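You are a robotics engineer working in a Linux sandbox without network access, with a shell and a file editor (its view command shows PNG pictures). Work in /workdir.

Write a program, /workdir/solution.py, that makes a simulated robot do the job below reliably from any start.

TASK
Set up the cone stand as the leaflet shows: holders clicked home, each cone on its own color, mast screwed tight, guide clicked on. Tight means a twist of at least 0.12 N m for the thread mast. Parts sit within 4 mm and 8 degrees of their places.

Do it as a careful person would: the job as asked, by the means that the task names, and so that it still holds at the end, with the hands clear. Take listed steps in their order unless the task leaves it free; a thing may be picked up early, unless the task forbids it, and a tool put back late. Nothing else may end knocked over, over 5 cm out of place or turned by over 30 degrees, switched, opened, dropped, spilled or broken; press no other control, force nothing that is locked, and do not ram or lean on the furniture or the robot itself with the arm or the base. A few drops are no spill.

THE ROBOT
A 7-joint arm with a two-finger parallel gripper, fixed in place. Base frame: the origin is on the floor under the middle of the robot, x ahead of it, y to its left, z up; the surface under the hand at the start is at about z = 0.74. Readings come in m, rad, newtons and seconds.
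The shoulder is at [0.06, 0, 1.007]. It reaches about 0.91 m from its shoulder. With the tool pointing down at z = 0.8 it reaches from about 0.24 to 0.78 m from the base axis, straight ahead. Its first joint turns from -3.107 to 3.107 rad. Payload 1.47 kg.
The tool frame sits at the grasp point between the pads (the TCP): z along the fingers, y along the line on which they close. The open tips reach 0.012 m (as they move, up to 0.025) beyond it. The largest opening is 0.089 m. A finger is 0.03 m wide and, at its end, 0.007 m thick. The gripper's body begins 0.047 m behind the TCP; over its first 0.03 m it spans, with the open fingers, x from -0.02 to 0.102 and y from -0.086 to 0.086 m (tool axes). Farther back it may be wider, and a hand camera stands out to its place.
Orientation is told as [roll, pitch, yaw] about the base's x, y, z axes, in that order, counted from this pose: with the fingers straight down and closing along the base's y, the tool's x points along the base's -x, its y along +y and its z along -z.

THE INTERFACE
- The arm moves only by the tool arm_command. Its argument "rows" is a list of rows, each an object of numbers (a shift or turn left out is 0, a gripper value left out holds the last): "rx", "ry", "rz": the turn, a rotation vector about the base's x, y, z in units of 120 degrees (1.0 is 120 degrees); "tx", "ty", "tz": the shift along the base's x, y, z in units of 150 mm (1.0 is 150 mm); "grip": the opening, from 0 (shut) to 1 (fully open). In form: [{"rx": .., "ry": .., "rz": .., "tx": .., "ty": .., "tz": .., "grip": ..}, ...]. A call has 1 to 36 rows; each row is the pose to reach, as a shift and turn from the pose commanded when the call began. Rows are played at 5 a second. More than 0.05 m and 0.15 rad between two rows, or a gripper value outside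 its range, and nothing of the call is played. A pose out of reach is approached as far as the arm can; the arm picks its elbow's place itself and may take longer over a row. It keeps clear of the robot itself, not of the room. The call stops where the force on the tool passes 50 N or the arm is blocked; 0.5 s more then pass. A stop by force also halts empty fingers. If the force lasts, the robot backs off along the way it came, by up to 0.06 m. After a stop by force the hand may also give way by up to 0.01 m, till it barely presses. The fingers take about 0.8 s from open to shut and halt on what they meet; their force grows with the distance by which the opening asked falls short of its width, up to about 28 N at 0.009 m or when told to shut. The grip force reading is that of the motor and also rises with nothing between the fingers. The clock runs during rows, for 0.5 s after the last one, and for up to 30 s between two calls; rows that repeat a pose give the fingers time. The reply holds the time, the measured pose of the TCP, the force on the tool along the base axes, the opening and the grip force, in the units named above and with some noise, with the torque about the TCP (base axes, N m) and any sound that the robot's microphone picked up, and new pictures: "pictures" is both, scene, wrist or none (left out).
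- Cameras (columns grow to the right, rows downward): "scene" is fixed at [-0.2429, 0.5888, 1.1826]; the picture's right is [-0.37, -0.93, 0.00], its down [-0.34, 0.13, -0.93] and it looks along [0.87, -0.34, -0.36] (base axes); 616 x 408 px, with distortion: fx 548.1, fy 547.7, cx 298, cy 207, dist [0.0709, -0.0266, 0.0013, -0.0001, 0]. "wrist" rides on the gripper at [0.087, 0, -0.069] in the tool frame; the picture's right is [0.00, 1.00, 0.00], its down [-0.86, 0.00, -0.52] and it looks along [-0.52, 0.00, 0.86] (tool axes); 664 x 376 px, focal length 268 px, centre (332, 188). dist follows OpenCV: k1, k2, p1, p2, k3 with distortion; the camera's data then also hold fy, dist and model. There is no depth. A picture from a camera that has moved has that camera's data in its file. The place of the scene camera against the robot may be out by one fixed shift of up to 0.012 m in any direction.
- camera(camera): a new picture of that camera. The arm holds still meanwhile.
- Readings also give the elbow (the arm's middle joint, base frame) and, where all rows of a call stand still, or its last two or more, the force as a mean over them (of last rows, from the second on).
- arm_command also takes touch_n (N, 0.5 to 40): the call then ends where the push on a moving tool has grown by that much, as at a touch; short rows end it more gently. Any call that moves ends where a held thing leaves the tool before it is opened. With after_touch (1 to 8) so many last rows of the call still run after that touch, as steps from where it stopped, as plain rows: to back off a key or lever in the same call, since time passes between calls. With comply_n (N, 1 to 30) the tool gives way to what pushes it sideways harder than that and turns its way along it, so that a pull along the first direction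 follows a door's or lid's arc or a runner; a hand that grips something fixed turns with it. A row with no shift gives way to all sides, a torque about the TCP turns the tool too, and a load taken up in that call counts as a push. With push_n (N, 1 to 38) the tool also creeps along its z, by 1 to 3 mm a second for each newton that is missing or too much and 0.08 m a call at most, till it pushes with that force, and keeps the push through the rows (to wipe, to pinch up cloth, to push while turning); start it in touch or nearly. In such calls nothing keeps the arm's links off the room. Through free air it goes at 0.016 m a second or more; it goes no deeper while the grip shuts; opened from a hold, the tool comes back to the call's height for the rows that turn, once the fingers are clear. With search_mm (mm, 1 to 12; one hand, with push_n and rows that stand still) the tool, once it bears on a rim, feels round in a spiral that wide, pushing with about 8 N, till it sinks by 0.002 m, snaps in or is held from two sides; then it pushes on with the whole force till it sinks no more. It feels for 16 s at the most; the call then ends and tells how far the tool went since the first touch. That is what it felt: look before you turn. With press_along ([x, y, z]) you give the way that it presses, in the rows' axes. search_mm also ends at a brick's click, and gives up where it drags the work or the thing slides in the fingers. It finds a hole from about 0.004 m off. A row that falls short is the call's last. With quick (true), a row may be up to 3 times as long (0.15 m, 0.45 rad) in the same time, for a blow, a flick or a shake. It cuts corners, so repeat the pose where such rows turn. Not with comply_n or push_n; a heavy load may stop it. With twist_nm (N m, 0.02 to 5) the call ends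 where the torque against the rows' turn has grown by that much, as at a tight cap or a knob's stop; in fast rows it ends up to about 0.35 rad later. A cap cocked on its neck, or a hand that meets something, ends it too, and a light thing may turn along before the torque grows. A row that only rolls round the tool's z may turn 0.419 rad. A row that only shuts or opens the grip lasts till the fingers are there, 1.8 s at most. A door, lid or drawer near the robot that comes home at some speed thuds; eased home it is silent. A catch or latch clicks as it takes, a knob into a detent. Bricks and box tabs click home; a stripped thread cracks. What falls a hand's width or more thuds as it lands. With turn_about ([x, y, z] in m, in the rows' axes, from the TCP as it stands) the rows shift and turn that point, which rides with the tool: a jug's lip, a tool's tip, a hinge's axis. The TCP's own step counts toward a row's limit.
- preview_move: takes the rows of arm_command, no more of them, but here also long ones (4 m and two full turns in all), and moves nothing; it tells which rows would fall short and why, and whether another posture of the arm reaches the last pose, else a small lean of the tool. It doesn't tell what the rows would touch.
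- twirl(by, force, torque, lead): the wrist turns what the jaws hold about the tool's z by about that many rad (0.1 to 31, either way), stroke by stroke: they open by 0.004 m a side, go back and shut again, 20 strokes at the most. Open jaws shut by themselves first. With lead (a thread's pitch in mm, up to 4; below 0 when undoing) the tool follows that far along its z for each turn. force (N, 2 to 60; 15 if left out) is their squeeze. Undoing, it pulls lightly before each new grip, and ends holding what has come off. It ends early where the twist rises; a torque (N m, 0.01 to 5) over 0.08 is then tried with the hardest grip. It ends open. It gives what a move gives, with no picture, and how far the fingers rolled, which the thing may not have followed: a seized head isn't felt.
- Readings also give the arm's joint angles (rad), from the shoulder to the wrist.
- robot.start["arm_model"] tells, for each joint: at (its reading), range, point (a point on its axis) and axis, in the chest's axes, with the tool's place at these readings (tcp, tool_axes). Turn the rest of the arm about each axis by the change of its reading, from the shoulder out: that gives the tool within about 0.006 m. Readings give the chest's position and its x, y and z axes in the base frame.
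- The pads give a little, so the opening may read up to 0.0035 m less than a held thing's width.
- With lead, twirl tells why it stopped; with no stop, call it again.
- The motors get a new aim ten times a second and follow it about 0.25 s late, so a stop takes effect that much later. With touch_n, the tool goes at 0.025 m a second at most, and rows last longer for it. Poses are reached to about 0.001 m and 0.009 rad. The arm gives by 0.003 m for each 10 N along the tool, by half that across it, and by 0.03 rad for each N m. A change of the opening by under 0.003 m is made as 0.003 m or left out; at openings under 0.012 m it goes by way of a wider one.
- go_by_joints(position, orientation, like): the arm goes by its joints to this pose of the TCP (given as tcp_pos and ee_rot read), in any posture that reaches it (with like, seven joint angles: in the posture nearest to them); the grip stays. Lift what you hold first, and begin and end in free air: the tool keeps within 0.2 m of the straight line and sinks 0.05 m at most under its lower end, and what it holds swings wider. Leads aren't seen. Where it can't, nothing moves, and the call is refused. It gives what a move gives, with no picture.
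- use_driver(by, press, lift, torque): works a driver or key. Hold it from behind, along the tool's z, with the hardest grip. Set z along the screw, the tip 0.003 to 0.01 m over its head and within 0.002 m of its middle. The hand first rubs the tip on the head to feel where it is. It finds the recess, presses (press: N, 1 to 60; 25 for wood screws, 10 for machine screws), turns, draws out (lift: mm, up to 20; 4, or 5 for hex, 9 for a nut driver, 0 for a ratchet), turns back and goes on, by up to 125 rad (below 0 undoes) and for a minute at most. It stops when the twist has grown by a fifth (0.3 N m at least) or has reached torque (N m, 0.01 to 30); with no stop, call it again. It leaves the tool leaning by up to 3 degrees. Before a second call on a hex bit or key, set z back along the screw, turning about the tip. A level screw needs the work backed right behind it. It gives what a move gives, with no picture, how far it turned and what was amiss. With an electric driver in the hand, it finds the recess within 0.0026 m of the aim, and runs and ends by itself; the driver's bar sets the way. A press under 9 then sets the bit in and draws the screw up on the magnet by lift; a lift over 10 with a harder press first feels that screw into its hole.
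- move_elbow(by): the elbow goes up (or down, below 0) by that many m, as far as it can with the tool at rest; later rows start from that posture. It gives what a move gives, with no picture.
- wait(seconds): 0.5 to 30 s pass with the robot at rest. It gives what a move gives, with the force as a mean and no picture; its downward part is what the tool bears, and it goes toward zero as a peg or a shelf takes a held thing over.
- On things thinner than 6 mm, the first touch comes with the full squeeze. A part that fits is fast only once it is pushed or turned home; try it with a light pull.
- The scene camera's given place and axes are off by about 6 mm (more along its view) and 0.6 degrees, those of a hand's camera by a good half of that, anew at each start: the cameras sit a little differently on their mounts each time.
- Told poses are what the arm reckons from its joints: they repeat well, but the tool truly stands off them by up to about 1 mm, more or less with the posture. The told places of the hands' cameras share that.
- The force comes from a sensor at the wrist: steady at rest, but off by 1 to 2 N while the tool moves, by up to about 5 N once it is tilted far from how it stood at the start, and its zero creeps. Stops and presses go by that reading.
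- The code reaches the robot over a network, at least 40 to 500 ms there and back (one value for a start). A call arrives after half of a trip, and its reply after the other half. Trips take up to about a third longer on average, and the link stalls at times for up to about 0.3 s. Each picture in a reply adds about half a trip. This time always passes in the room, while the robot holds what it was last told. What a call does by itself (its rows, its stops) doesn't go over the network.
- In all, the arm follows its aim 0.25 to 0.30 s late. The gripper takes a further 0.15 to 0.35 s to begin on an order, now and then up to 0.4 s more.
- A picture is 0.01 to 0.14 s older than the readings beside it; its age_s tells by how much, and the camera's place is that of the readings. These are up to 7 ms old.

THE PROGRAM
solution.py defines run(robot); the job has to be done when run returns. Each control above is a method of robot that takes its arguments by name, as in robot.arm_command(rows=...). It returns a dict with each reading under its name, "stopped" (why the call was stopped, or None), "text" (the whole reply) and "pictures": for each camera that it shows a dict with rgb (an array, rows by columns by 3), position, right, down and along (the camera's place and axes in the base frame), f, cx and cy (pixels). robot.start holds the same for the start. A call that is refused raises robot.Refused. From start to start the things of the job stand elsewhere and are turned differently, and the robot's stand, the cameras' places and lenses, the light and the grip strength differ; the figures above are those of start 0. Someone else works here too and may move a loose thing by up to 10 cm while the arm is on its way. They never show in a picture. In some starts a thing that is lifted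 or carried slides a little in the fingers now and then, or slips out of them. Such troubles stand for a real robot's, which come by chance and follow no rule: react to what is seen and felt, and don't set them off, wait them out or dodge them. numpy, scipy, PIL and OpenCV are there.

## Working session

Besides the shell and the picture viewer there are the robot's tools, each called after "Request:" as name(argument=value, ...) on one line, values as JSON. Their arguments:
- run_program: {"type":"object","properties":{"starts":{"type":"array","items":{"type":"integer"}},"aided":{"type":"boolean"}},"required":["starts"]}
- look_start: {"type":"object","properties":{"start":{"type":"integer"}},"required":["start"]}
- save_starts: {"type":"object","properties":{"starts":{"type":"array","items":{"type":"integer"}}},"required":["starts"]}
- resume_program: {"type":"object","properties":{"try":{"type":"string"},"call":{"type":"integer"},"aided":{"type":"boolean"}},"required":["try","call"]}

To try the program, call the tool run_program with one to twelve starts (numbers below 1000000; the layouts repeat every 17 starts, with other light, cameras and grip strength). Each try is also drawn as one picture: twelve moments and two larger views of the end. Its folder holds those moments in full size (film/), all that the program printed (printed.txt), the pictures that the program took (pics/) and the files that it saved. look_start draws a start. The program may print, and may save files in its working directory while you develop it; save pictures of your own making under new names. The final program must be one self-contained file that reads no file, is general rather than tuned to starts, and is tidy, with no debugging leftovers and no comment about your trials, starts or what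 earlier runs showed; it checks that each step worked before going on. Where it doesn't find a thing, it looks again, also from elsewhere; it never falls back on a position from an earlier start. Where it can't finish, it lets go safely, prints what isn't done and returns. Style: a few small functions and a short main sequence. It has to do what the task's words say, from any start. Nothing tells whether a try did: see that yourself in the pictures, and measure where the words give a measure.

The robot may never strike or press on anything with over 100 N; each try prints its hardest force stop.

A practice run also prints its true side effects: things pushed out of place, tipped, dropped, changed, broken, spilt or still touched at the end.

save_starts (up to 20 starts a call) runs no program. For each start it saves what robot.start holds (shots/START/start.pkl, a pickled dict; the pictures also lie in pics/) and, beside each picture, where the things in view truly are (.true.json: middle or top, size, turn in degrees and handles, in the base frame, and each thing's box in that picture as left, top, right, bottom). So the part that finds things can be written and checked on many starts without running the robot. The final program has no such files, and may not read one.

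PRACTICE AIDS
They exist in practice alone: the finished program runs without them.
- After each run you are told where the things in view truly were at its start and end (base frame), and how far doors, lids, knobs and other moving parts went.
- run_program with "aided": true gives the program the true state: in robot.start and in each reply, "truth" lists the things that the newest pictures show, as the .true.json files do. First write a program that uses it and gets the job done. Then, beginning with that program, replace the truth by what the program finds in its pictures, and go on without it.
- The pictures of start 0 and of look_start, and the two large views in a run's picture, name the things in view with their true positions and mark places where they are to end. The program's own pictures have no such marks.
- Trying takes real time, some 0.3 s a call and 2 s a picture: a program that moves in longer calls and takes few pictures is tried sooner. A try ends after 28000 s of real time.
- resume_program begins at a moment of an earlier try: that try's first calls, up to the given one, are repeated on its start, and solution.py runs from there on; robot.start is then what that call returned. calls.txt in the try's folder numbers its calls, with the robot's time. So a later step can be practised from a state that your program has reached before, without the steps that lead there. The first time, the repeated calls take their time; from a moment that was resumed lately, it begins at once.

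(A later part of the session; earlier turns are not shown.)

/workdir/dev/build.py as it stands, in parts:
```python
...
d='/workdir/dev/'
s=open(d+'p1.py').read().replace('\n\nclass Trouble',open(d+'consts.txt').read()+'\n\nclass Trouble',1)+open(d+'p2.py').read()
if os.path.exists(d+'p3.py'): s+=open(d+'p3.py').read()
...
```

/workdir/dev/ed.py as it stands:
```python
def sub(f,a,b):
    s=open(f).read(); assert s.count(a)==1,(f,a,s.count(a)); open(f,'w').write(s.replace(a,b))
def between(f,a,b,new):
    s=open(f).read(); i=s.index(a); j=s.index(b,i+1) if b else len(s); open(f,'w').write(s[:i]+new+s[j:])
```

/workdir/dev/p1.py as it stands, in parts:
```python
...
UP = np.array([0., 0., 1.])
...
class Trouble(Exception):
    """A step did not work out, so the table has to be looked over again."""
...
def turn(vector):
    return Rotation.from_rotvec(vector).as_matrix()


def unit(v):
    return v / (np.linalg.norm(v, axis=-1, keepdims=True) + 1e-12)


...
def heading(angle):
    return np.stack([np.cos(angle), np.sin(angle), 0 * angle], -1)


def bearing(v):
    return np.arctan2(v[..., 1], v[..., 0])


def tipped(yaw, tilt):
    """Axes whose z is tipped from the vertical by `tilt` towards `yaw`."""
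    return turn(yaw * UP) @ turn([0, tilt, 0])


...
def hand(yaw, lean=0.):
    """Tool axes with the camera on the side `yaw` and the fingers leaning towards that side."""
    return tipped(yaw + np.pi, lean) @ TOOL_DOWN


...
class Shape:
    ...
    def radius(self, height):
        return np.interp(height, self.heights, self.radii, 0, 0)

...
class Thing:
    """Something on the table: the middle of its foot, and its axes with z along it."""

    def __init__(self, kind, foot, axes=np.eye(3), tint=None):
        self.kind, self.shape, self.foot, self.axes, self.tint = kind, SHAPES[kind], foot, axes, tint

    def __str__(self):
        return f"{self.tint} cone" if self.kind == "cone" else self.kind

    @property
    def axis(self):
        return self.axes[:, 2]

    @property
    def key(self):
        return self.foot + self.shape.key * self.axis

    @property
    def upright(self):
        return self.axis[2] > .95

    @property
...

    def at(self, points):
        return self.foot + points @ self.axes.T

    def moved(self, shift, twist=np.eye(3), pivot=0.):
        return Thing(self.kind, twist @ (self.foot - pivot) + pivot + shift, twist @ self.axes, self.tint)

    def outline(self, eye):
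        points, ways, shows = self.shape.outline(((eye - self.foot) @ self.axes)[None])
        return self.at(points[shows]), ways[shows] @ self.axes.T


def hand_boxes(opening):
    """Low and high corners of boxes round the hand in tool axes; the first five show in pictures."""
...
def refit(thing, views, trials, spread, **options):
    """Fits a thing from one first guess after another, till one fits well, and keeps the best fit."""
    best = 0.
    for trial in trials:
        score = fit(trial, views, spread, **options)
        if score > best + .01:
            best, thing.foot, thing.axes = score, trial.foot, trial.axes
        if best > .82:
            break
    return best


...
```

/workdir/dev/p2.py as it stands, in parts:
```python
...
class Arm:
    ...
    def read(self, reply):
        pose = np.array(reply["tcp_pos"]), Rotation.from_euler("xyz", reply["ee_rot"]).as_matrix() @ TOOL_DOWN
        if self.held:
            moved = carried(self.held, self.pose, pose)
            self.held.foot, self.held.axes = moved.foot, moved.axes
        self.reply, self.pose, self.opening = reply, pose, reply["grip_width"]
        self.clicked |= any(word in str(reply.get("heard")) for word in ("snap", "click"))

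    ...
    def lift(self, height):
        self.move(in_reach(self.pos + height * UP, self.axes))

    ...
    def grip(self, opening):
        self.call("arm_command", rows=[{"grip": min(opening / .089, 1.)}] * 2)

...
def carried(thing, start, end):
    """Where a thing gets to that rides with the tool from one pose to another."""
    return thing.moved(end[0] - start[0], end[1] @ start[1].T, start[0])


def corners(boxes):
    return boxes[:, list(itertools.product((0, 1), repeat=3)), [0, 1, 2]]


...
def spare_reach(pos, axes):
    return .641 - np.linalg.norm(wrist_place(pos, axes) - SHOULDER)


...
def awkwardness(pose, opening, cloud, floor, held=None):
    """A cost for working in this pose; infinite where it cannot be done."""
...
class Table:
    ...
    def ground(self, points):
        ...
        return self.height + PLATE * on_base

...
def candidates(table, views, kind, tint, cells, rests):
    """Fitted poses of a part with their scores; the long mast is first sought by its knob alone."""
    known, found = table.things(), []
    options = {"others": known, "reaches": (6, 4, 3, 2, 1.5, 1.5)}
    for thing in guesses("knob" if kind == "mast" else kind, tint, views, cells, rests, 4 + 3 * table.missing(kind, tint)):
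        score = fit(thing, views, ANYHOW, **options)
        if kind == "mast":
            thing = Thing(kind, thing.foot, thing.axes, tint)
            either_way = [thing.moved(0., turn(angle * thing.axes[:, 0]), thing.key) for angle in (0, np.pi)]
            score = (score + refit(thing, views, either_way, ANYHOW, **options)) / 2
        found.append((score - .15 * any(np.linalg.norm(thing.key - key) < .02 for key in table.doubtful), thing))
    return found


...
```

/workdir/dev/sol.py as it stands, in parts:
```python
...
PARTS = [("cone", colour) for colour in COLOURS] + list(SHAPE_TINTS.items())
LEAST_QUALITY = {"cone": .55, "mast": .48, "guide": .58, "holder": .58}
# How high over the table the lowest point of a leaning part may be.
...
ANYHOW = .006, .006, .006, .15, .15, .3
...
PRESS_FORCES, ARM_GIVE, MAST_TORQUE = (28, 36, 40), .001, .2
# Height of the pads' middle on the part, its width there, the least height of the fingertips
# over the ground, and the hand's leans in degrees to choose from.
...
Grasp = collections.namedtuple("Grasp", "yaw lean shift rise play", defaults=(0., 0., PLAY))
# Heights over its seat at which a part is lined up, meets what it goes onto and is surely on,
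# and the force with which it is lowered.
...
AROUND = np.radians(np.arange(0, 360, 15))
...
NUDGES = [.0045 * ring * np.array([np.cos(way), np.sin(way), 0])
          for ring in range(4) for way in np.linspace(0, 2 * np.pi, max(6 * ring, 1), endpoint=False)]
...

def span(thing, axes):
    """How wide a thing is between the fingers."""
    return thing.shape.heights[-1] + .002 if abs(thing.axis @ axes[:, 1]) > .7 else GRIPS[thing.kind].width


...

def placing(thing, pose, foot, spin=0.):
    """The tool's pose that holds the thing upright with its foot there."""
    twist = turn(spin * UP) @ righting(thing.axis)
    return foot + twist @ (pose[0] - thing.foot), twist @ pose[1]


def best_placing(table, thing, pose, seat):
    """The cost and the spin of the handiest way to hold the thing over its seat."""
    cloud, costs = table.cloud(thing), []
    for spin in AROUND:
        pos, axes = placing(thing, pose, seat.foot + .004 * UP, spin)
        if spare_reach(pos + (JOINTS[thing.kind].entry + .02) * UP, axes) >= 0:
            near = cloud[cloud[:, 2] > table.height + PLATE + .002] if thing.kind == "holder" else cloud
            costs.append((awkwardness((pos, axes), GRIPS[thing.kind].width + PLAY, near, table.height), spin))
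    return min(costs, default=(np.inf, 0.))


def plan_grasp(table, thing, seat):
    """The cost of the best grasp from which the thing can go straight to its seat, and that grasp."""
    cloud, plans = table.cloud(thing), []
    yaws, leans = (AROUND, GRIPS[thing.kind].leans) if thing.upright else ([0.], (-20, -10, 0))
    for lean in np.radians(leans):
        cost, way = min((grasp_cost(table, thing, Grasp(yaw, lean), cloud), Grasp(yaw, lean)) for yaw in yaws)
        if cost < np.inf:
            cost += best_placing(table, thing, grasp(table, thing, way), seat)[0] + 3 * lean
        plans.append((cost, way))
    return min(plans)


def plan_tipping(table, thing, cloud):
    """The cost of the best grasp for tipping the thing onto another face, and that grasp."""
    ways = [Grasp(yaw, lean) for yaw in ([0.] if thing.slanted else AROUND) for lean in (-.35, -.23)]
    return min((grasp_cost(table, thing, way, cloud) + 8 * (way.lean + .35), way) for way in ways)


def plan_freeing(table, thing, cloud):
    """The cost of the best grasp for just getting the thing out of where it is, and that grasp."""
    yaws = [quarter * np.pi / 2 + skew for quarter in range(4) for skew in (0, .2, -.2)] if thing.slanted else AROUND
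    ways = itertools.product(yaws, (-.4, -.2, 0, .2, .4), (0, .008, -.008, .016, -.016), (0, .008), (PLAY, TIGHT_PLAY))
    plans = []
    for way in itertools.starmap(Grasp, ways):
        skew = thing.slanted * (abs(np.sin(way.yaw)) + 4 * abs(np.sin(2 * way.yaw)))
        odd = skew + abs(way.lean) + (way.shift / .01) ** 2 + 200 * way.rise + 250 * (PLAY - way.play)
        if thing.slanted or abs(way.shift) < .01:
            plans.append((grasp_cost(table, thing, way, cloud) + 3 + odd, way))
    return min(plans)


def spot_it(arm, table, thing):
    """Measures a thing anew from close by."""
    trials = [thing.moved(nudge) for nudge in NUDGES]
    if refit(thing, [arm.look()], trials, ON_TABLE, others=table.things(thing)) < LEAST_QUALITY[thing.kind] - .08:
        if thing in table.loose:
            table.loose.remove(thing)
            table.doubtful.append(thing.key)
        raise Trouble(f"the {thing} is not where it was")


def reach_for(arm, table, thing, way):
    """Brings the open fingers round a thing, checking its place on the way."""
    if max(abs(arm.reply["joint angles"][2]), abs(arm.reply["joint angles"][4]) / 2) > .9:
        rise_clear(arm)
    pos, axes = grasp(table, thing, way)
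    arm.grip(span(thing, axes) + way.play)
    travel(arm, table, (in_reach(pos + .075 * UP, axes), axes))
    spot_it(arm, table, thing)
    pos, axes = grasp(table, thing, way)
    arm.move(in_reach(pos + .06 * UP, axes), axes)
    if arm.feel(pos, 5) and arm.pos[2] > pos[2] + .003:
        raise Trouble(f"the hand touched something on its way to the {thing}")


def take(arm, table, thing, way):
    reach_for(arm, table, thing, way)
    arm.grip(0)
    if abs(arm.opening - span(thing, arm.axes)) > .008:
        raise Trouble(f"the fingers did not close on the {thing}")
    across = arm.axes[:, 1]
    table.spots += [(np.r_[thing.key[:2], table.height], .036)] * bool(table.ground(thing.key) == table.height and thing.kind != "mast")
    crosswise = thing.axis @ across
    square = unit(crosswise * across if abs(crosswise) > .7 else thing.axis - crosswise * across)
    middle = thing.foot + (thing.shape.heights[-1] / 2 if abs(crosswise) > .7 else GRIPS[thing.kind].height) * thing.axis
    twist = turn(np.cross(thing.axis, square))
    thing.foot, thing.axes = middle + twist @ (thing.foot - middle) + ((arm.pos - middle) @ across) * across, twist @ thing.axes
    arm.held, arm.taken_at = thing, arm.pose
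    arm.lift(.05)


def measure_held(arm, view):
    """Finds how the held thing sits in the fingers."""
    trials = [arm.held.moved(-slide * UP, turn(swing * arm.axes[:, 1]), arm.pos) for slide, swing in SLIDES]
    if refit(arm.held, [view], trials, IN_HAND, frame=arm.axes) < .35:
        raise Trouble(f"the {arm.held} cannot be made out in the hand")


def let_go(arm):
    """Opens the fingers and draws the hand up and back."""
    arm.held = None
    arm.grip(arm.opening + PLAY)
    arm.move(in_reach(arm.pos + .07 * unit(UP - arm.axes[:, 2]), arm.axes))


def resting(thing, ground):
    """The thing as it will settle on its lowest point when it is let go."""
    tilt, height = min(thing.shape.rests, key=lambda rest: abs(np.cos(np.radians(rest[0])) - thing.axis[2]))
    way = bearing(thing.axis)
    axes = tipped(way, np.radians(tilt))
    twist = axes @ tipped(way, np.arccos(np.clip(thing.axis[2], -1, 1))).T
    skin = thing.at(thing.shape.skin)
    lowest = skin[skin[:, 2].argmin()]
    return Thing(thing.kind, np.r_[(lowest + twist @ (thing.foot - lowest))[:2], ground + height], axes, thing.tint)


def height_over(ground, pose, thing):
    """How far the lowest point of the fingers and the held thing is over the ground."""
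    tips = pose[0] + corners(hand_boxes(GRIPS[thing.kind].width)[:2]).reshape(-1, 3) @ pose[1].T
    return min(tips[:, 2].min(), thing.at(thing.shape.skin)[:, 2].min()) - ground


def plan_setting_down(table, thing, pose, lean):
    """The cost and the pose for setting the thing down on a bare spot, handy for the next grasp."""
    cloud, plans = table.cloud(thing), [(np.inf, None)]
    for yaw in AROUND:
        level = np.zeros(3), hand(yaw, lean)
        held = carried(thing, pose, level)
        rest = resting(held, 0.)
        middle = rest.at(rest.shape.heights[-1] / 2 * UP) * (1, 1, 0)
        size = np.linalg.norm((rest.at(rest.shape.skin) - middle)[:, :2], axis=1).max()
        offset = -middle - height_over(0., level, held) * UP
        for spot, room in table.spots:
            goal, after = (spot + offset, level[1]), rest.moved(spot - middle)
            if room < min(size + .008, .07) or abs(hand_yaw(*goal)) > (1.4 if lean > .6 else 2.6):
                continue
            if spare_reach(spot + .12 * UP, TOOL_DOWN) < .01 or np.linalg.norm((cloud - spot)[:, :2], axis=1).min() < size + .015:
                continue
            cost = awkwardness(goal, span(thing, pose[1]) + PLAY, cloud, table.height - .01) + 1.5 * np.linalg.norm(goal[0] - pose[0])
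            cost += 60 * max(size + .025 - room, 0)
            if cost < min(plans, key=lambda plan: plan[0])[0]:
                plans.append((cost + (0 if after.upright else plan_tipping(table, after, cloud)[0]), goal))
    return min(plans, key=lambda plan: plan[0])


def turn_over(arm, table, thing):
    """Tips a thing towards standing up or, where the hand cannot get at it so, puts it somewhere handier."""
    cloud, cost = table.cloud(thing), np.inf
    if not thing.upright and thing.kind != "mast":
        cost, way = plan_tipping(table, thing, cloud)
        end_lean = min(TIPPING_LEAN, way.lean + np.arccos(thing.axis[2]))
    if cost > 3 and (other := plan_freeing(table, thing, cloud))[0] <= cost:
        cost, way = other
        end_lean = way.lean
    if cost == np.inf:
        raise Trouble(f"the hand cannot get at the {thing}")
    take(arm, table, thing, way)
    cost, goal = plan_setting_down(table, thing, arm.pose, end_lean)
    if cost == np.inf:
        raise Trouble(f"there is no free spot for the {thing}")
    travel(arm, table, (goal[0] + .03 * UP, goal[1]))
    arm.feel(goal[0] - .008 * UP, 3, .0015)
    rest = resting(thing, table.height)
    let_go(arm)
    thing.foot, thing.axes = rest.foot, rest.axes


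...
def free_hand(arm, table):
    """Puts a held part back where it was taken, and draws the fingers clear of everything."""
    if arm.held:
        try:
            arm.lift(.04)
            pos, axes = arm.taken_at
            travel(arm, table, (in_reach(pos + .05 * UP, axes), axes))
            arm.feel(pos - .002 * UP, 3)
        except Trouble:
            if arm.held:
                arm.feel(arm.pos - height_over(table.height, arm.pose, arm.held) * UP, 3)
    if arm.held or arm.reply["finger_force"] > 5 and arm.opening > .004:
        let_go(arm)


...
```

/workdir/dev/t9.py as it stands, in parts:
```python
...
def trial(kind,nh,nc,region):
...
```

View /tmp/a.png

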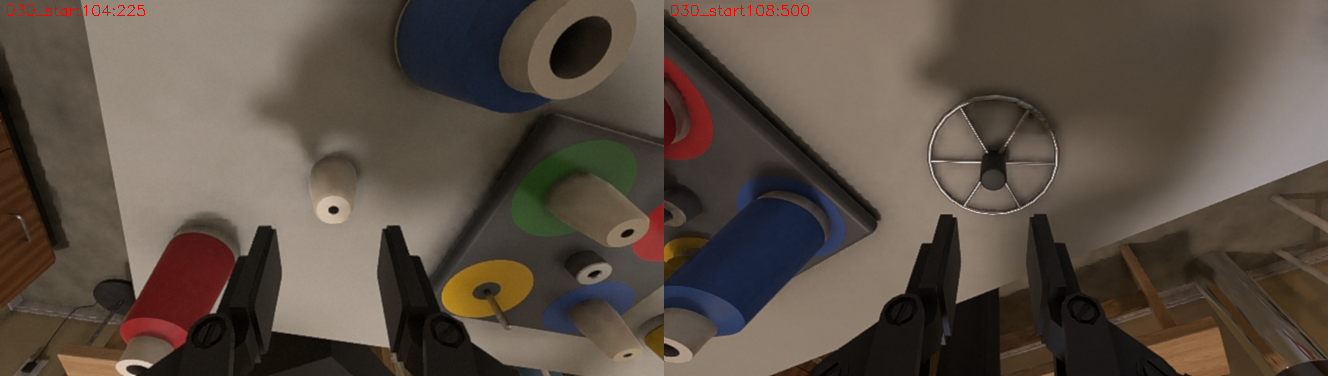

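```bash
cd /workdir/dev; python3 - <<'E'
from ed import *
between('consts.txt','# Height of the pads','# Heights over its seat','''# Height of the pads' middle on the part, the least height of the fingertips over the ground,
# the hand's leans in degrees to choose from, and other places in mm along the part to hold it by.
Grip = collections.namedtuple("Grip", "height floor leans slides")
GRIPS = {"holder": Grip(.016, .003, (0, 12), (8, -8, 16, -14)),
         "cone": Grip(.058, .003, (0, 12, 24), (12, -12, 24, -24, -38, -50)),
         "mast": Grip(.133, .0015, (0, 12, 24, 32, 50, 66), (-32, -50, -70, -90, -105)),
         "guide": Grip(.021, .007, (0, 10, 18), (5,))}
PLAY, TIGHT_PLAY = .014, .006
# How the hand stands to a thing: its yaw and lean, its offsets along the thing, to the camera's
# side and upwards, and how much wider than the thing it opens.
Grasp = collections.namedtuple("Grasp", "yaw lean slide shift rise play", defaults=(0., 0., 0., PLAY))
''')
sub('consts.txt','"mast": .48','"mast": .52')
between('consts.txt','PECKS =',None,'PECKS = [0 * UP] + [nudge / 3 for nudge in NUDGES]\n')
sub('p1.py','''    def at(self, points):''','''    @property
    def tilt(self):
        return np.arccos(np.clip(self.axis[2], -1, 1))

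    def at(self, points):''')
sub('p2.py','''        if kind == "mast":
            thing = Thing(kind, thing.foot, thing.axes, tint)
            either_way = [thing.moved(0., turn(angle * thing.axes[:, 0]), thing.key) for angle in (0, np.pi)]
            score = (score + refit(thing, views, either_way, ANYHOW, **options)) / 2
''','''        if kind == "mast":
            thing = Thing(kind, thing.foot, thing.axes, tint)
            swings = (0, .12, -.12, np.pi, np.pi + .12, np.pi - .12) if score > .4 else ()
            trials = [thing.moved(0., turn(swing * thing.axes[:, 1]), thing.key) for swing in swings]
            score = (score + refit(thing, views, trials, ANYHOW, **options)) / 2
''')
between('p3.py','def span(','def placing(','''def endwise(thing, way):
    """Whether the fingers close on the thing's two ends."""
    return thing.slanted and abs(np.sin(way.yaw)) > .7


def grip_height(thing, way):
    return thing.shape.heights[-1] / 2 if endwise(thing, way) else GRIPS[thing.kind].height + way.slide


def span(thing, way):
    """How wide a thing is between the fingers."""
    if endwise(thing, way):
        return thing.shape.heights[-1] + .002
    return 2 * thing.shape.radius(grip_height(thing, way) + np.linspace(-.012, .012, 7)).max()


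def fingertips(pose, opening):
    return pose[0] + corners(hand_boxes(opening)[:2]).reshape(-1, 3) @ pose[1].T


def grasp(table, thing, way):
    """The tool's pose for taking a thing; for a slanted one the yaw counts from its length."""
    yaw = np.float64(way.yaw + thing.slanted * bearing(thing.axis))
    axes, point = hand(yaw, way.lean), thing.at(grip_height(thing, way) * UP)
    pos = point - .012 * axes[:, 2] + way.shift * heading(yaw) + way.rise * UP
    lowest = fingertips((pos, axes), span(thing, way))[:, 2].min()
    return pos + max(table.ground(point) + GRIPS[thing.kind].floor - lowest, 0) * UP, axes


def grasp_cost(table, thing, way, cloud):
    pos, axes = grasp(table, thing, way)
    opening = span(thing, way) + way.play
    if opening > .089 or spare_reach(pos + .05 * UP, axes) < 0:
        return np.inf
    return awkwardness((pos, axes), opening, cloud, table.height)


''')
sub('p3.py','GRIPS[thing.kind].width + PLAY, near','span(thing, Grasp(0, 0)) + PLAY, near')
between('p3.py','def plan_grasp(','def plan_tipping(','''def plan_grasp(table, thing, seat):
    """The cost of the best grasp from which the thing can go straight to its seat, and that grasp."""
    cloud, plans = table.cloud(thing), [(np.inf, ())]
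    for lean in np.radians(GRIPS[thing.kind].leans):
        ways = [Grasp(yaw, lean) for yaw in AROUND] if thing.upright else [Grasp(0., lean - thing.tilt)]
        cost, way = min((grasp_cost(table, thing, way, cloud), way) for way in ways)
        if cost < np.inf and abs(way.lean) < .6:
            cost += best_placing(table, thing, grasp(table, thing, way), seat)[0]
            plans.append((cost + 3 * abs(way.lean), way))
    return min(plans)


''')
between('p3.py','def plan_freeing(','def spot_it(','''def plan_freeing(table, thing, cloud):
    """The cost of the best grasp for just getting the thing out of where it is, and that grasp."""
    yaws = [quarter * np.pi / 2 + skew for quarter in range(4) for skew in (0, .2, -.2)] if thing.slanted else AROUND
    slides = [slide / 1000 for slide in (0,) + GRIPS[thing.kind].slides if thing.slanted or slide >= 0]
    plans = []
    for yaw, lean, rise, play in itertools.product(yaws, (-.4, -.2, 0, .2, .4), (0, .008), (PLAY, TIGHT_PLAY)):
        way = Grasp(yaw, lean, rise=rise, play=play)
        skew = thing.slanted * (abs(np.sin(yaw)) + 4 * abs(np.sin(2 * yaw)))
        odd = 3 + skew + abs(lean) + 200 * rise + 250 * (PLAY - play)
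        shifts = (.008, -.008, .016, -.016) if endwise(thing, way) else () if thing.slanted else (.008, -.008)
        for way in [way._replace(slide=slide) for slide in slides] + [way._replace(shift=shift) for shift in shifts]:
            off_centre = (way.shift / .01) ** 2 + (4 * way.slide / thing.shape.heights[-1]) ** 2
            plans.append((grasp_cost(table, thing, way, cloud) + odd + off_centre, way))
    return min(plans)


''')
sub('p3.py','arm.grip(span(thing, axes) + way.play)','arm.grip(span(thing, way) + way.play)')
between('p3.py','def take(','def measure_held(','''def take(arm, table, thing, way):
    """Picks a thing up; the fingers centre it and turn it square to themselves."""
    reach_for(arm, table, thing, way)
    arm.grip(0)
    if abs(arm.opening - span(thing, way)) > .008:
        raise Trouble(f"the fingers did not close on the {thing}")
    if table.ground(thing.key) == table.height and thing.kind != "mast":
        table.spots.append((np.r_[thing.key[:2], table.height], .036))
    across, point = arm.axes[:, 1], thing.at(grip_height(thing, way) * UP)
    crosswise = (thing.axis @ across) * across
    square = unit(crosswise if endwise(thing, way) else thing.axis - crosswise)
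    thing.become(thing.moved(((arm.pos - point) @ across) * across, turn(np.cross(thing.axis, square)), point))
    arm.held, arm.taken_at = thing, arm.pose
    arm.lift(.05)


''')
sub('p1.py','''    def outline(self, eye):''','''    def become(self, other):
        self.foot, self.axes = other.foot, other.axes

    def outline(self, eye):''')
sub('p1.py','''            best, thing.foot, thing.axes = score, trial.foot, trial.axes
''','''            best = score
            thing.become(trial)
''')
sub('p2.py','''            moved = carried(self.held, self.pose, pose)
            self.held.foot, self.held.axes = moved.foot, moved.axes
''','''            self.held.become(carried(self.held, self.pose, pose))
''')
sub('p3.py','tipped(way, np.arccos(np.clip(thing.axis[2], -1, 1))).T','tipped(way, thing.tilt).T')
between('p3.py','def height_over(','    cloud, plans = table.cloud(thing), [(np.inf, None)]','''def lowest_point(pose, opening, held):
    """The height of the lowest point of the fingers and the held thing."""
    return min(fingertips(pose, opening)[:, 2].min(), held.at(held.shape.skin)[:, 2].min())


def plan_setting_down(arm, table, lean):
    """The cost and the pose for setting the held thing down on a bare spot, handy for the next grasp."""
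    thing, pose = arm.held, arm.pose
''')
sub('p3.py','height_over(0., level, held)','lowest_point(level, arm.opening, held)')
sub('p3.py','span(thing, pose[1]) + PLAY','arm.opening + PLAY')
sub('p3.py','plan_setting_down(table, thing, arm.pose, end_lean)','plan_setting_down(arm, table, end_lean)')
sub('p3.py','way.lean + np.arccos(thing.axis[2])','way.lean + thing.tilt')
sub('p3.py','height_over(table.height, arm.pose, arm.held) * UP','(lowest_point(arm.pose, arm.opening, arm.held) - table.height) * UP')
sub('p3.py','    thing.foot, thing.axes = rest.foot, rest.axes\n','    thing.become(rest)\n')
E
python3 build.py; grep -n "\.width\|height_over" sol.py; python3 t9.py; python3 t11.py | cut -c1-120
```

```text
holder 0 0 0.09 20 tip ok 0.35 free ok 1.00 t 0.9
holder 3 0 0.09 20 tip ok 0.40 free ok 1.00 t 1.2
holder 2 0 0.13 20 tip ok 0.05 free ok 1.00 t 0.8
cone 4 0 0.09 20 tip ok 0.15 free ok 1.00 t 0.7
cone 4 0 0.16 20 tip ok 0.65 free ok 1.00 t 0.5
cone 4 2 0.09 20 tip ok 0.20 free ok 0.95 t 1.0
cone 4 3 0.16 20 tip ok 0.25 free ok 1.00 t 0.8
mast 4 4 0.16 20 tip ok 0.10 free ok 0.75 t 0.9
106 372    3s 0.38 [0.281 0.035 0.878] 174 | 0.38 [-0.092  0.337  0.756] 88 | 0.19 [0.76  0.126 0.751] 86
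    42s 0.80 [0.711 0.074 0.894] 21 | 0.46 [0.394 0.199 0.838] 41 | 0.44 [0.389 0.216 0.798] 170
106 413    3s 0.18 [0.717 0.404 0.88 ] 0 | 0.18 [0.708 0.057 0.883] 2 | 0.18 [0.321 0.252 0.751] 82
    50s 0.72 [0.711 0.074 0.894] 21 | 0.53 [0.85  0.082 0.858] 41 | 0.43 [0.257 0.144 0.848] 134
111 306    6s 0.58 [0.411 0.361 0.768] 80 | 0.42 [-0.086  0.232  0.753] 82 | 0.39 [-0.041  0.237  0.882] 177
111 342    5s 0.58 [0.412 0.361 0.768] 87 | 0.47 [-0.085  0.21   0.879] 176 | 0.39 [-0.016  0.235  0.757] 96
111 376    6s 0.60 [0.412 0.36  0.768] 85 | 0.39 [-0.08   0.229  0.754] 89 | 0.39 [0.719 0.272 0.75 ] 99
110 341    6s 0.58 [0.662 0.104 0.752] 89 | 0.41 [ 0.277 -0.072  0.882] 177 | 0.40 [0.267 0.702 0.876] 175
110 388    7s 0.66 [0.677 0.239 0.752] 83 | 0.41 [ 0.38  -0.296  0.882] 167 | 0.18 [ 0.27  -0.052  0.875] 2
110 422    7s 0.72 [0.676 0.238 0.752] 85 | 0.38 [0.343 0.628 0.882] 177 | 0.18 [ 0.282 -0.094  0.881] 6
110 466    8s 0.73 [0.678 0.236 0.752] 87 | 0.47 [0.706 0.247 0.75 ] 89 | 0.44 [0.346 0.685 0.883] 167
```

```bash
cd /workdir/dev; cat > config <<'E'
{'maxtrouble':7,'seed':0,'plans':[{'mast':(1,1,.7),'guide':(1,1,.3)}]}
E
```

```text
(no output)
```

Request:
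run_program(starts=[112,113,114,115,116,117,118,119,120,121,122,123])

```text
start 112: the program ran to its end; ended at 1139 s after 551 calls; force stops 0; side effects: none; picture: runs/031_start112/film.png
truly, at the start (base frame, m): cone stand base middle [0.596, 0.294, 0.765], turned 138.0 degrees; yellow serger cone middle [0.645, 0.112, 0.787], turned -19.0 degrees; green serger cone middle [0.811, 0.215, 0.787], turned -133.0 degrees; red serger cone middle [0.467, 0.444, 0.787], turned 75.0 degrees; blue serger cone middle [0.53, 0.137, 0.787], turned -105.0 degrees; thread mast middle [0.849, 0.115, 0.835], turned -148.0 degrees; thread guide middle [0.754, -0.01, 0.754], turned 38.0 degrees; cone holder middle [0.358, 0.27, 0.755], turned 128.0 degrees; cone holder middle [0.511, 0.539, 0.755], turned 111.0 degrees; cone holder middle [0.411, 0.496, 0.755], turned 51.0 degrees; cone holder middle [0.607, 0.019, 0.755], turned -130.0 degrees
truly, at the end (base frame, m): cone stand base middle [0.596, 0.294, 0.765], turned 138.0 degrees; yellow serger cone middle [0.67, 0.3, 0.804], turned -3.0 degrees; green serger cone middle [0.6, 0.222, 0.804], turned -148.0 degrees; red serger cone middle [0.523, 0.291, 0.804], turned 63.0 degrees; blue serger cone middle [0.593, 0.369, 0.804], turned -89.0 degrees; thread mast middle [0.596, 0.316, 0.766], turned 48.0 degrees; thread guide middle [0.754, -0.01, 0.754], turned 38.0 degrees
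[75] Looking again: the holder is not where it was.
[317] Looking again: the yellow cone is no longer in the hand.
[379] DROP mast 15/22
[415] Looking again: the hand cannot get at the mast.
[449] Looking again: the hand cannot get at the mast.
[483] Looking again: the hand cannot get at the mast.
[517] Looking again: the hand cannot get at the mast.
[551] Looking again: the hand cannot get at the mast.

start 113: the program ran to its end; ended at 1652 s after 664 calls; force stops 0; side effects: none; picture: runs/031_start113/film.png
truly, at the start (base frame, m): cone stand base middle [0.344, 0.343, 0.765], turned -49.0 degrees; yellow serger cone middle [0.425, 0.191, 0.787], turned -133.0 degrees; green serger cone middle [0.748, 0.3, 0.787], turned 114.0 degrees; red serger cone middle [0.172, 0.552, 0.787], turned 99.0 degrees; blue serger cone middle [0.521, 0.407, 0.787], turned 142.0 degrees; thread mast middle [0.578, 0.161, 0.835], turned -112.0 degrees; thread guide middle [0.589, 0.338, 0.754], turned -136.0 degrees; cone holder middle [0.208, 0.265, 0.755], turned -150.0 degrees; cone holder middle [0.329, 0.616, 0.755], turned -35.0 degrees; cone holder middle [0.252, 0.501, 0.755], turned 135.0 degrees; cone holder middle [0.358, 0.152, 0.755], turned 3.0 degrees; mast block middle [0.578, 0.161, 0.76], turned -22.0 degrees; thumb nut middle [0.594, -0.028, 0.747], turned -135.0 degrees; satin ribbon roll middle [0.665, 0.043, 0.752], turned -135.0 degrees; white reel flange middle [0.672, -0.078, 0.751], turned -135.0 degrees; blue reel flange middle [0.785, 0.036, 0.748], turned -135.0 degrees
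truly, at the end (base frame, m): cone stand base middle [0.342, 0.342, 0.765], turned -48.0 degrees; yellow serger cone middle [0.269, 0.346, 0.804], turned -102.0 degrees; green serger cone middle [0.347, 0.415, 0.804], turned 144.0 degrees; red serger cone middle [0.416, 0.338, 0.804], turned 68.0 degrees; blue serger cone middle [0.337, 0.268, 0.804], turned 142.0 degrees; thread mast middle [0.342, 0.342, 0.847], turned -17.0 degrees; thread guide middle [0.606, 0.407, 0.756], turned 92.0 degrees
[141] Looking again: the holder is not where it was.
[355] DROP mast 19/22
[458] DROP guide 8/20
[494] Looking again: not all parts were found.
[528] Looking again: not all parts were found.
[562] Looking again: no loose guide was found.
[596] Looking again: no loose guide was found.
[630] Looking again: no loose guide was found.
[664] Looking again: no loose guide was found.

start 114: the program ran to its end; ended at 1250 s after 531 calls; force stops 0; side effects: none; picture: runs/031_start114/film.png
truly, at the start (base frame, m): cone stand base middle [0.505, 0.239, 0.765], turned -45.0 degrees; yellow serger cone middle [0.637, 0.131, 0.787], turned 110.0 degrees; green serger cone middle [0.749, 0.034, 0.787], turned -146.0 degrees; red serger cone middle [0.508, 0.499, 0.787], turned 145.0 degrees; blue serger cone middle [0.395, 0.533, 0.787], turned 101.0 degrees; thread mast middle [0.851, 0.128, 0.835], turned -110.0 degrees; thread guide middle [0.763, 0.234, 0.754], turned -131.0 degrees; cone holder middle [0.377, 0.158, 0.755], turned -161.0 degrees; cone holder middle [0.347, 0.437, 0.755], turned 78.0 degrees; cone holder middle [0.443, 0.376, 0.755], turned -159.0 degrees; cone holder middle [0.669, 0.302, 0.755], turned 18.0 degrees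; leaflet middle [0.829, 0.433, 0.873], turned -48.0 degrees
truly, at the end (base frame, m): cone stand base middle [0.504, 0.239, 0.765], turned -45.0 degrees; yellow serger cone middle [0.43, 0.24, 0.804], turned 120.0 degrees; green serger cone middle [0.504, 0.313, 0.804], turned -117.0 degrees; red serger cone middle [0.579, 0.24, 0.804], turned 129.0 degrees; blue serger cone middle [0.504, 0.167, 0.804], turned 48.0 degrees; thread mast middle [0.504, 0.239, 0.847], turned -134.0 degrees; thread guide middle [0.504, 0.239, 0.936], turned -139.0 degrees
[329] DROP mast 21/24
[440] DROP guide 18/20
[531] The cone stand is set up.

start 115: the program ran to its end; ended at 1087 s after 569 calls; force stops 0; side effects: none; picture: runs/031_start115/film.png
truly, at the start (base frame, m): cone stand base middle [0.51, 0.366, 0.765], turned -54.0 degrees; yellow serger cone middle [0.701, 0.411, 0.787], turned -172.0 degrees; green serger cone middle [0.582, 0.075, 0.787], turned -132.0 degrees; red serger cone middle [0.383, 0.609, 0.787], turned 147.0 degrees; blue serger cone middle [0.327, 0.466, 0.787], turned 73.0 degrees; thread mast middle [0.809, 0.26, 0.835], turned -157.0 degrees; thread guide middle [0.605, 0.209, 0.754], turned 140.0 degrees; cone holder middle [0.466, 0.189, 0.755], turned -22.0 degrees; cone holder middle [0.284, 0.349, 0.755], turned -29.0 degrees; cone holder middle [0.239, 0.522, 0.755], turned -22.0 degrees; cone holder middle [0.743, 0.175, 0.755], turned -22.0 degrees
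truly, at the end (base frame, m): cone stand base middle [0.51, 0.365, 0.765], turned -54.0 degrees; yellow serger cone middle [0.437, 0.377, 0.804], turned -157.0 degrees; green serger cone middle [0.522, 0.438, 0.804], turned -103.0 degrees; red serger cone middle [0.583, 0.352, 0.804], turned 121.0 degrees; blue serger cone middle [0.498, 0.293, 0.804], turned 45.0 degrees; thread mast middle [0.727, 0.449, 0.749], turned 60.0 degrees; thread guide middle [0.605, 0.209, 0.754], turned 140.0 degrees
[244] Looking again: the blue cone is not where it was.
[356] DROP mast 13/23
[392] Looking again: the hand cannot get at the mast.
[433] Looking again: the hand cannot get at the mast.
[467] Looking again: the hand cannot get at the mast.
[501] Looking again: the hand cannot get at the mast.
[535] Looking again: the hand cannot get at the mast.
[569] Looking again: the hand cannot get at the mast.

start 116: the program ran to its end; ended at 1147 s after 541 calls; force stops 0; side effects: none; picture: runs/031_start116/film.png
truly, at the start (base frame, m): cone stand base middle [0.428, 0.262, 0.765], turned -46.0 degrees; yellow serger cone middle [0.746, 0.127, 0.787], turned 101.0 degrees; green serger cone middle [0.652, 0.032, 0.787], turned 149.0 degrees; red serger cone middle [0.184, 0.365, 0.787], turned -98.0 degrees; blue serger cone middle [0.36, 0.442, 0.787], turned -164.0 degrees; thread mast middle [0.602, 0.108, 0.835], turned -124.0 degrees; thread guide middle [0.683, 0.214, 0.754], turned -140.0 degrees; cone holder middle [0.339, 0.155, 0.755], turned -61.0 degrees; cone holder middle [0.262, 0.224, 0.755], turned -5.0 degrees; cone holder middle [0.598, 0.35, 0.755], turned -31.0 degrees; cone holder middle [0.466, 0.001, 0.755], turned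 -31.0 degrees
truly, at the end (base frame, m): cone stand base middle [0.427, 0.261, 0.765], turned -46.0 degrees; yellow serger cone middle [0.353, 0.262, 0.804], turned 130.0 degrees; green serger cone middle [0.429, 0.336, 0.804], turned -152.0 degrees; red serger cone middle [0.501, 0.261, 0.804], turned -143.0 degrees; blue serger cone middle [0.427, 0.188, 0.804], turned 166.0 degrees; thread mast middle [0.418, 0.297, 0.766], turned 30.0 degrees; thread guide middle [0.683, 0.214, 0.754], turned -140.0 degrees
[294] DROP mast 13/19
[330] Looking again: the hand cannot get at the mast.
[364] Looking again: the hand cannot get at the mast.
[405] Looking again: the hand cannot get at the mast.
[439] Looking again: the hand cannot get at the mast.
[473] Looking again: the hand cannot get at the mast.
[507] Looking again: the hand cannot get at the mast.
[541] Looking again: the hand cannot get at the mast.

start 117: the program ran to its end; ended at 1284 s after 565 calls; force stops 0; side effects: none; picture: runs/031_start117/film.png
truly, at the start (base frame, m): cone stand base middle [0.415, 0.268, 0.765], turned -48.0 degrees; yellow serger cone middle [0.506, 0.134, 0.787], turned 31.0 degrees; green serger cone middle [0.594, -0.07, 0.787], turned -8.0 degrees; red serger cone middle [0.316, 0.426, 0.787], turned 159.0 degrees; blue serger cone middle [0.263, 0.52, 0.787], turned -98.0 degrees; thread mast middle [0.673, 0.128, 0.835], turned -133.0 degrees; thread guide middle [0.638, 0.229, 0.754], turned -136.0 degrees; cone holder middle [0.211, 0.405, 0.755], turned 145.0 degrees; cone holder middle [0.516, 0.379, 0.755], turned 119.0 degrees; cone holder middle [0.198, 0.31, 0.755], turned -113.0 degrees; cone holder middle [0.569, 0.045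, 0.755], turned -68.0 degrees; leaflet middle [0.589, 0.548, 0.873], turned -38.0 degrees
truly, at the end (base frame, m): cone stand base middle [0.414, 0.267, 0.765], turned -48.0 degrees; yellow serger cone middle [0.341, 0.272, 0.804], turned 64.0 degrees; green serger cone middle [0.417, 0.341, 0.804], turned 38.0 degrees; red serger cone middle [0.488, 0.263, 0.804], turned 128.0 degrees; blue serger cone middle [0.411, 0.194, 0.804], turned -143.0 degrees; thread mast middle [0.455, 0.266, 0.766], turned -1.0 degrees; thread guide middle [0.638, 0.229, 0.754], turned -136.0 degrees
[311] DROP mast 15/22
[347] Looking again: not all parts were found.
[386] Looking again: the mast is not where it was.
[420] Looking again: no loose mast was found.
[459] Looking again: the mast is not where it was.
[493] Looking again: no loose mast was found.
[531] Looking again: no clear way was found.
[565] Looking again: no loose mast was found.

start 118: the program ran to its end; ended at 1523 s after 624 calls; force stops 0; side effects: none; picture: runs/031_start118/film.png
truly, at the start (base frame, m): cone stand base middle [0.495, 0.196, 0.765], turned -47.0 degrees; yellow serger cone middle [0.732, -0.051, 0.787], turned 30.0 degrees; green serger cone middle [0.611, -0.034, 0.787], turned -143.0 degrees; red serger cone middle [0.226, 0.393, 0.787], turned -158.0 degrees; blue serger cone middle [0.588, 0.334, 0.787], turned 54.0 degrees; thread mast middle [0.781, 0.07, 0.835], turned -130.0 degrees; thread guide middle [0.693, 0.13, 0.754], turned -144.0 degrees; cone holder middle [0.243, 0.28, 0.755], turned 155.0 degrees; cone holder middle [0.442, 0.471, 0.755], turned -80.0 degrees; cone holder middle [0.4, 0.301, 0.755], turned -139.0 degrees;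 cone holder middle [0.513, 0.007, 0.755], turned -5.0 degrees
truly, at the end (base frame, m): cone stand base middle [0.492, 0.195, 0.765], turned -47.0 degrees; yellow serger cone middle [0.419, 0.198, 0.804], turned 59.0 degrees; green serger cone middle [0.495, 0.269, 0.804], turned -113.0 degrees; red serger cone middle [0.566, 0.192, 0.804], turned 158.0 degrees; blue serger cone middle [0.488, 0.121, 0.804], turned 39.0 degrees; thread mast middle [0.492, 0.195, 0.847], turned -117.0 degrees; thread guide middle [0.519, 0.192, 0.889], turned -135.0 degrees
[325] DROP mast 22/23
[384] DROP guide 18/19
[420] Looking again: not all parts were found.
[454] Looking again: not all parts were found.
[488] Looking again: no loose guide was found.
[522] Looking again: no loose guide was found.
[556] Looking again: no loose guide was found.
[590] Looking again: no loose guide was found.
[624] Looking again: no loose guide was found.

start 119: the program ran to its end; ended at 1106 s after 547 calls; force stops 0; side effects: none; picture: runs/031_start119/film.png
truly, at the start (base frame, m): cone stand base middle [0.548, 0.424, 0.765], turned 133.0 degrees; yellow serger cone middle [0.717, 0.081, 0.787], turned 8.0 degrees; green serger cone middle [0.529, 0.145, 0.787], turned 119.0 degrees; red serger cone middle [0.32, 0.515, 0.787], turned 33.0 degrees; blue serger cone middle [0.519, 0.617, 0.787], turned 47.0 degrees; thread mast middle [0.66, 0.158, 0.835], turned -114.0 degrees; thread guide middle [0.681, 0.299, 0.754], turned -131.0 degrees; cone holder middle [0.356, 0.299, 0.755], turned 129.0 degrees; cone holder middle [0.384, 0.348, 0.755], turned -132.0 degrees; cone holder middle [0.388, 0.219, 0.755], turned 137.0 degrees; cone holder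 middle [0.577, 0.239, 0.755], turned -55.0 degrees
truly, at the end (base frame, m): cone stand base middle [0.548, 0.424, 0.765], turned 133.0 degrees; yellow serger cone middle [0.623, 0.421, 0.804], turned -35.0 degrees; green serger cone middle [0.546, 0.351, 0.804], turned 119.0 degrees; red serger cone middle [0.475, 0.427, 0.804], turned 19.0 degrees; blue serger cone middle [0.549, 0.498, 0.804], turned 32.0 degrees; thread mast middle [0.6, 0.508, 0.762], turned 2.0 degrees; thread guide middle [0.681, 0.299, 0.754], turned -131.0 degrees
[305] DROP mast 21/22
[343] Looking again: the hand cannot get at the mast.
[377] Looking again: the hand cannot get at the mast.
[411] Looking again: the hand cannot get at the mast.
[445] Looking again: the hand cannot get at the mast.
[479] Looking again: the hand cannot get at the mast.
[513] Looking again: the hand cannot get at the mast.
[547] Looking again: the hand cannot get at the mast.

start 120: the program ran to its end; ended at 1218 s after 491 calls; force stops 0; side effects: none; picture: runs/031_start120/film.png
truly, at the start (base frame, m): cone stand base middle [0.53, 0.233, 0.765], turned -45.0 degrees; yellow serger cone middle [0.368, 0.183, 0.787], turned -171.0 degrees; green serger cone middle [0.626, 0.041, 0.787], turned 143.0 degrees; red serger cone middle [0.419, 0.379, 0.787], turned -50.0 degrees; blue serger cone middle [0.349, 0.322, 0.787], turned -151.0 degrees; thread mast middle [0.77, 0.054, 0.835], turned -160.0 degrees; thread guide middle [0.751, 0.209, 0.754], turned -142.0 degrees; cone holder middle [0.653, 0.335, 0.755], turned 39.0 degrees; cone holder middle [0.57, 0.478, 0.755], turned 107.0 degrees; cone holder middle [0.41, 0.529, 0.755], turned -168.0 degrees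; cone holder middle [0.44, 0.112, 0.755], turned -63.0 degrees
truly, at the end (base frame, m): cone stand base middle [0.528, 0.233, 0.765], turned -45.0 degrees; yellow serger cone middle [0.455, 0.233, 0.804], turned -172.0 degrees; green serger cone middle [0.529, 0.306, 0.804], turned 174.0 degrees; red serger cone middle [0.603, 0.233, 0.804], turned -65.0 degrees; blue serger cone middle [0.529, 0.159, 0.804], turned 179.0 degrees; thread mast middle [0.528, 0.233, 0.847], turned 38.0 degrees; thread guide middle [0.528, 0.233, 0.936], turned -107.0 degrees
[318] DROP mast 20/22
[414] DROP guide 18/19
[491] The cone stand is set up.

start 121: the program ran to its end; ended at 1215 s after 516 calls; force stops 1, the hardest at 50 N; side effects: none; picture: runs/031_start121/film.png
truly, at the start (base frame, m): cone stand base middle [0.424, 0.269, 0.765], turned -45.0 degrees; yellow serger cone middle [0.505, 0.086, 0.787], turned 84.0 degrees; green serger cone middle [0.626, -0.04, 0.787], turned -82.0 degrees; red serger cone middle [0.158, 0.418, 0.787], turned -164.0 degrees; blue serger cone middle [0.383, 0.471, 0.787], turned -128.0 degrees; thread mast middle [0.588, 0.185, 0.835], turned -102.0 degrees; thread guide middle [0.644, 0.302, 0.754], turned 138.0 degrees; cone holder middle [0.224, 0.337, 0.755], turned -115.0 degrees; cone holder middle [0.397, 0.095, 0.755], turned 102.0 degrees; cone holder middle [0.242, 0.214, 0.755], turned -111.0 degrees; cone holder middle [0.767, 0.079, 0.755], turned 104.0 degrees; mast block middle [0.588, 0.185, 0.76], turned -12.0 degrees
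truly, at the end (base frame, m): cone stand base middle [0.424, 0.268, 0.765], turned -45.0 degrees; yellow serger cone middle [0.35, 0.269, 0.804], turned 113.0 degrees; green serger cone middle [0.424, 0.343, 0.804], turned -37.0 degrees; red serger cone middle [0.497, 0.267, 0.804], turned 152.0 degrees; blue serger cone middle [0.424, 0.196, 0.804], turned -158.0 degrees; thread mast middle [0.424, 0.268, 0.847], turned -131.0 degrees; thread guide middle [0.424, 0.268, 0.936], turned -155.0 degrees
[319] DROP mast 15/18
[422] DROP guide 14/19
[516] The cone stand is set up.

start 122: the program ran to its end; ended at 1576 s after 647 calls; force stops 0; side effects: stand guide on the floor; stand guide was dropped, not set down; stand mast was dropped, not set down; picture: runs/031_start122/film.png
truly, at the start (base frame, m): cone stand base middle [0.477, 0.14, 0.765], turned -46.0 degrees; yellow serger cone middle [0.675, -0.035, 0.787], turned -55.0 degrees; green serger cone middle [0.591, -0.072, 0.787], turned 111.0 degrees; red serger cone middle [0.337, 0.439, 0.787], turned -70.0 degrees; blue serger cone middle [0.384, 0.352, 0.787], turned 109.0 degrees; thread mast middle [0.848, 0.061, 0.835], turned -106.0 degrees; thread guide middle [0.737, 0.116, 0.754], turned -142.0 degrees; cone holder middle [0.553, 0.283, 0.755], turned 34.0 degrees; cone holder middle [0.279, 0.269, 0.755], turned -140.0 degrees; cone holder middle [0.675, 0.222, 0.755], turned 88.0 degrees; cone holder middle [0.766, -0.006, 0.755], turned -125.0 degrees; thumb nut middle [0.771, -0.205, 0.747], turned -135.0 degrees; satin ribbon roll middle [0.841, -0.134, 0.752], turned -135.0 degrees; white reel flange middle [0.849, -0.254, 0.751], turned -135.0 degrees
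truly, at the end (base frame, m): cone stand base middle [0.475, 0.14, 0.765], turned -46.0 degrees; yellow serger cone middle [0.401, 0.14, 0.804], turned -26.0 degrees; green serger cone middle [0.475, 0.213, 0.804], turned 156.0 degrees; red serger cone middle [0.548, 0.139, 0.804], turned -114.0 degrees; blue serger cone middle [0.474, 0.066, 0.804], turned 80.0 degrees; thread mast middle [0.475, 0.14, 0.847], turned 90.0 degrees; thread guide middle [-0.882, 0.089, 0.016], turned -172.0 degrees
[81] Looking again: the holder is not where it was.
[349] DROP mast 17/25
[429] DROP guide 15/21
[473] Looking again: the fingers did not close on the guide.
[509] Looking again: not all parts were found.
[545] Looking again: no loose guide was found.
[579] Looking again: no loose guide was found.
[613] Looking again: no loose guide was found.
[647] Looking again: no loose guide was found.

start 123: the program ran to its end; ended at 1502 s after 576 calls; force stops 0; side effects: none; picture: runs/031_start123/film.png
truly, at the start (base frame, m): cone stand base middle [0.422, 0.264, 0.765], turned -60.0 degrees; yellow serger cone middle [0.606, 0.184, 0.787], turned -116.0 degrees; green serger cone middle [0.581, 0.039, 0.787], turned -152.0 degrees; red serger cone middle [0.581, 0.406, 0.787], turned 153.0 degrees; blue serger cone middle [0.305, 0.486, 0.787], turned 161.0 degrees; thread mast middle [0.723, 0.119, 0.835], turned -138.0 degrees; thread guide middle [0.68, 0.294, 0.754], turned 94.0 degrees; cone holder middle [0.53, 0.122, 0.755], turned -61.0 degrees; cone holder middle [0.478, 0.44, 0.755], turned 124.0 degrees; cone holder middle [0.47, 0.532, 0.755], turned 165.0 degrees; cone holder middle [0.621, -0.063, 0.755], turned 3.0 degrees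; mast block middle [0.723, 0.119, 0.76], turned -48.0 degrees; thumb nut middle [0.7, -0.064, 0.747], turned -135.0 degrees; satin ribbon roll middle [0.771, 0.007, 0.752], turned -135.0 degrees; white reel flange middle [0.778, -0.113, 0.751], turned -135.0 degrees
truly, at the end (base frame, m): cone stand base middle [0.421, 0.263, 0.765], turned -60.0 degrees; yellow serger cone middle [0.349, 0.282, 0.804], turned -86.0 degrees; green serger cone middle [0.439, 0.335, 0.804], turned -107.0 degrees; red serger cone middle [0.492, 0.245, 0.804], turned 151.0 degrees; blue serger cone middle [0.402, 0.192, 0.804], turned 131.0 degrees; thread mast middle [0.536, 0.329, 0.761], turned -81.0 degrees; thread guide middle [0.68, 0.294, 0.754], turned 94.0 degrees
[141] Looking again: the hand touched something on its way to the holder.
[358] DROP mast 15/23
[394] Looking again: not all parts were found.
[428] Looking again: not all parts were found.
[466] Looking again: the mast is not where it was.
[504] Looking again: the mast is not where it was.
[538] Looking again: no loose mast was found.
[576] Looking again: the mast is not where it was.
```

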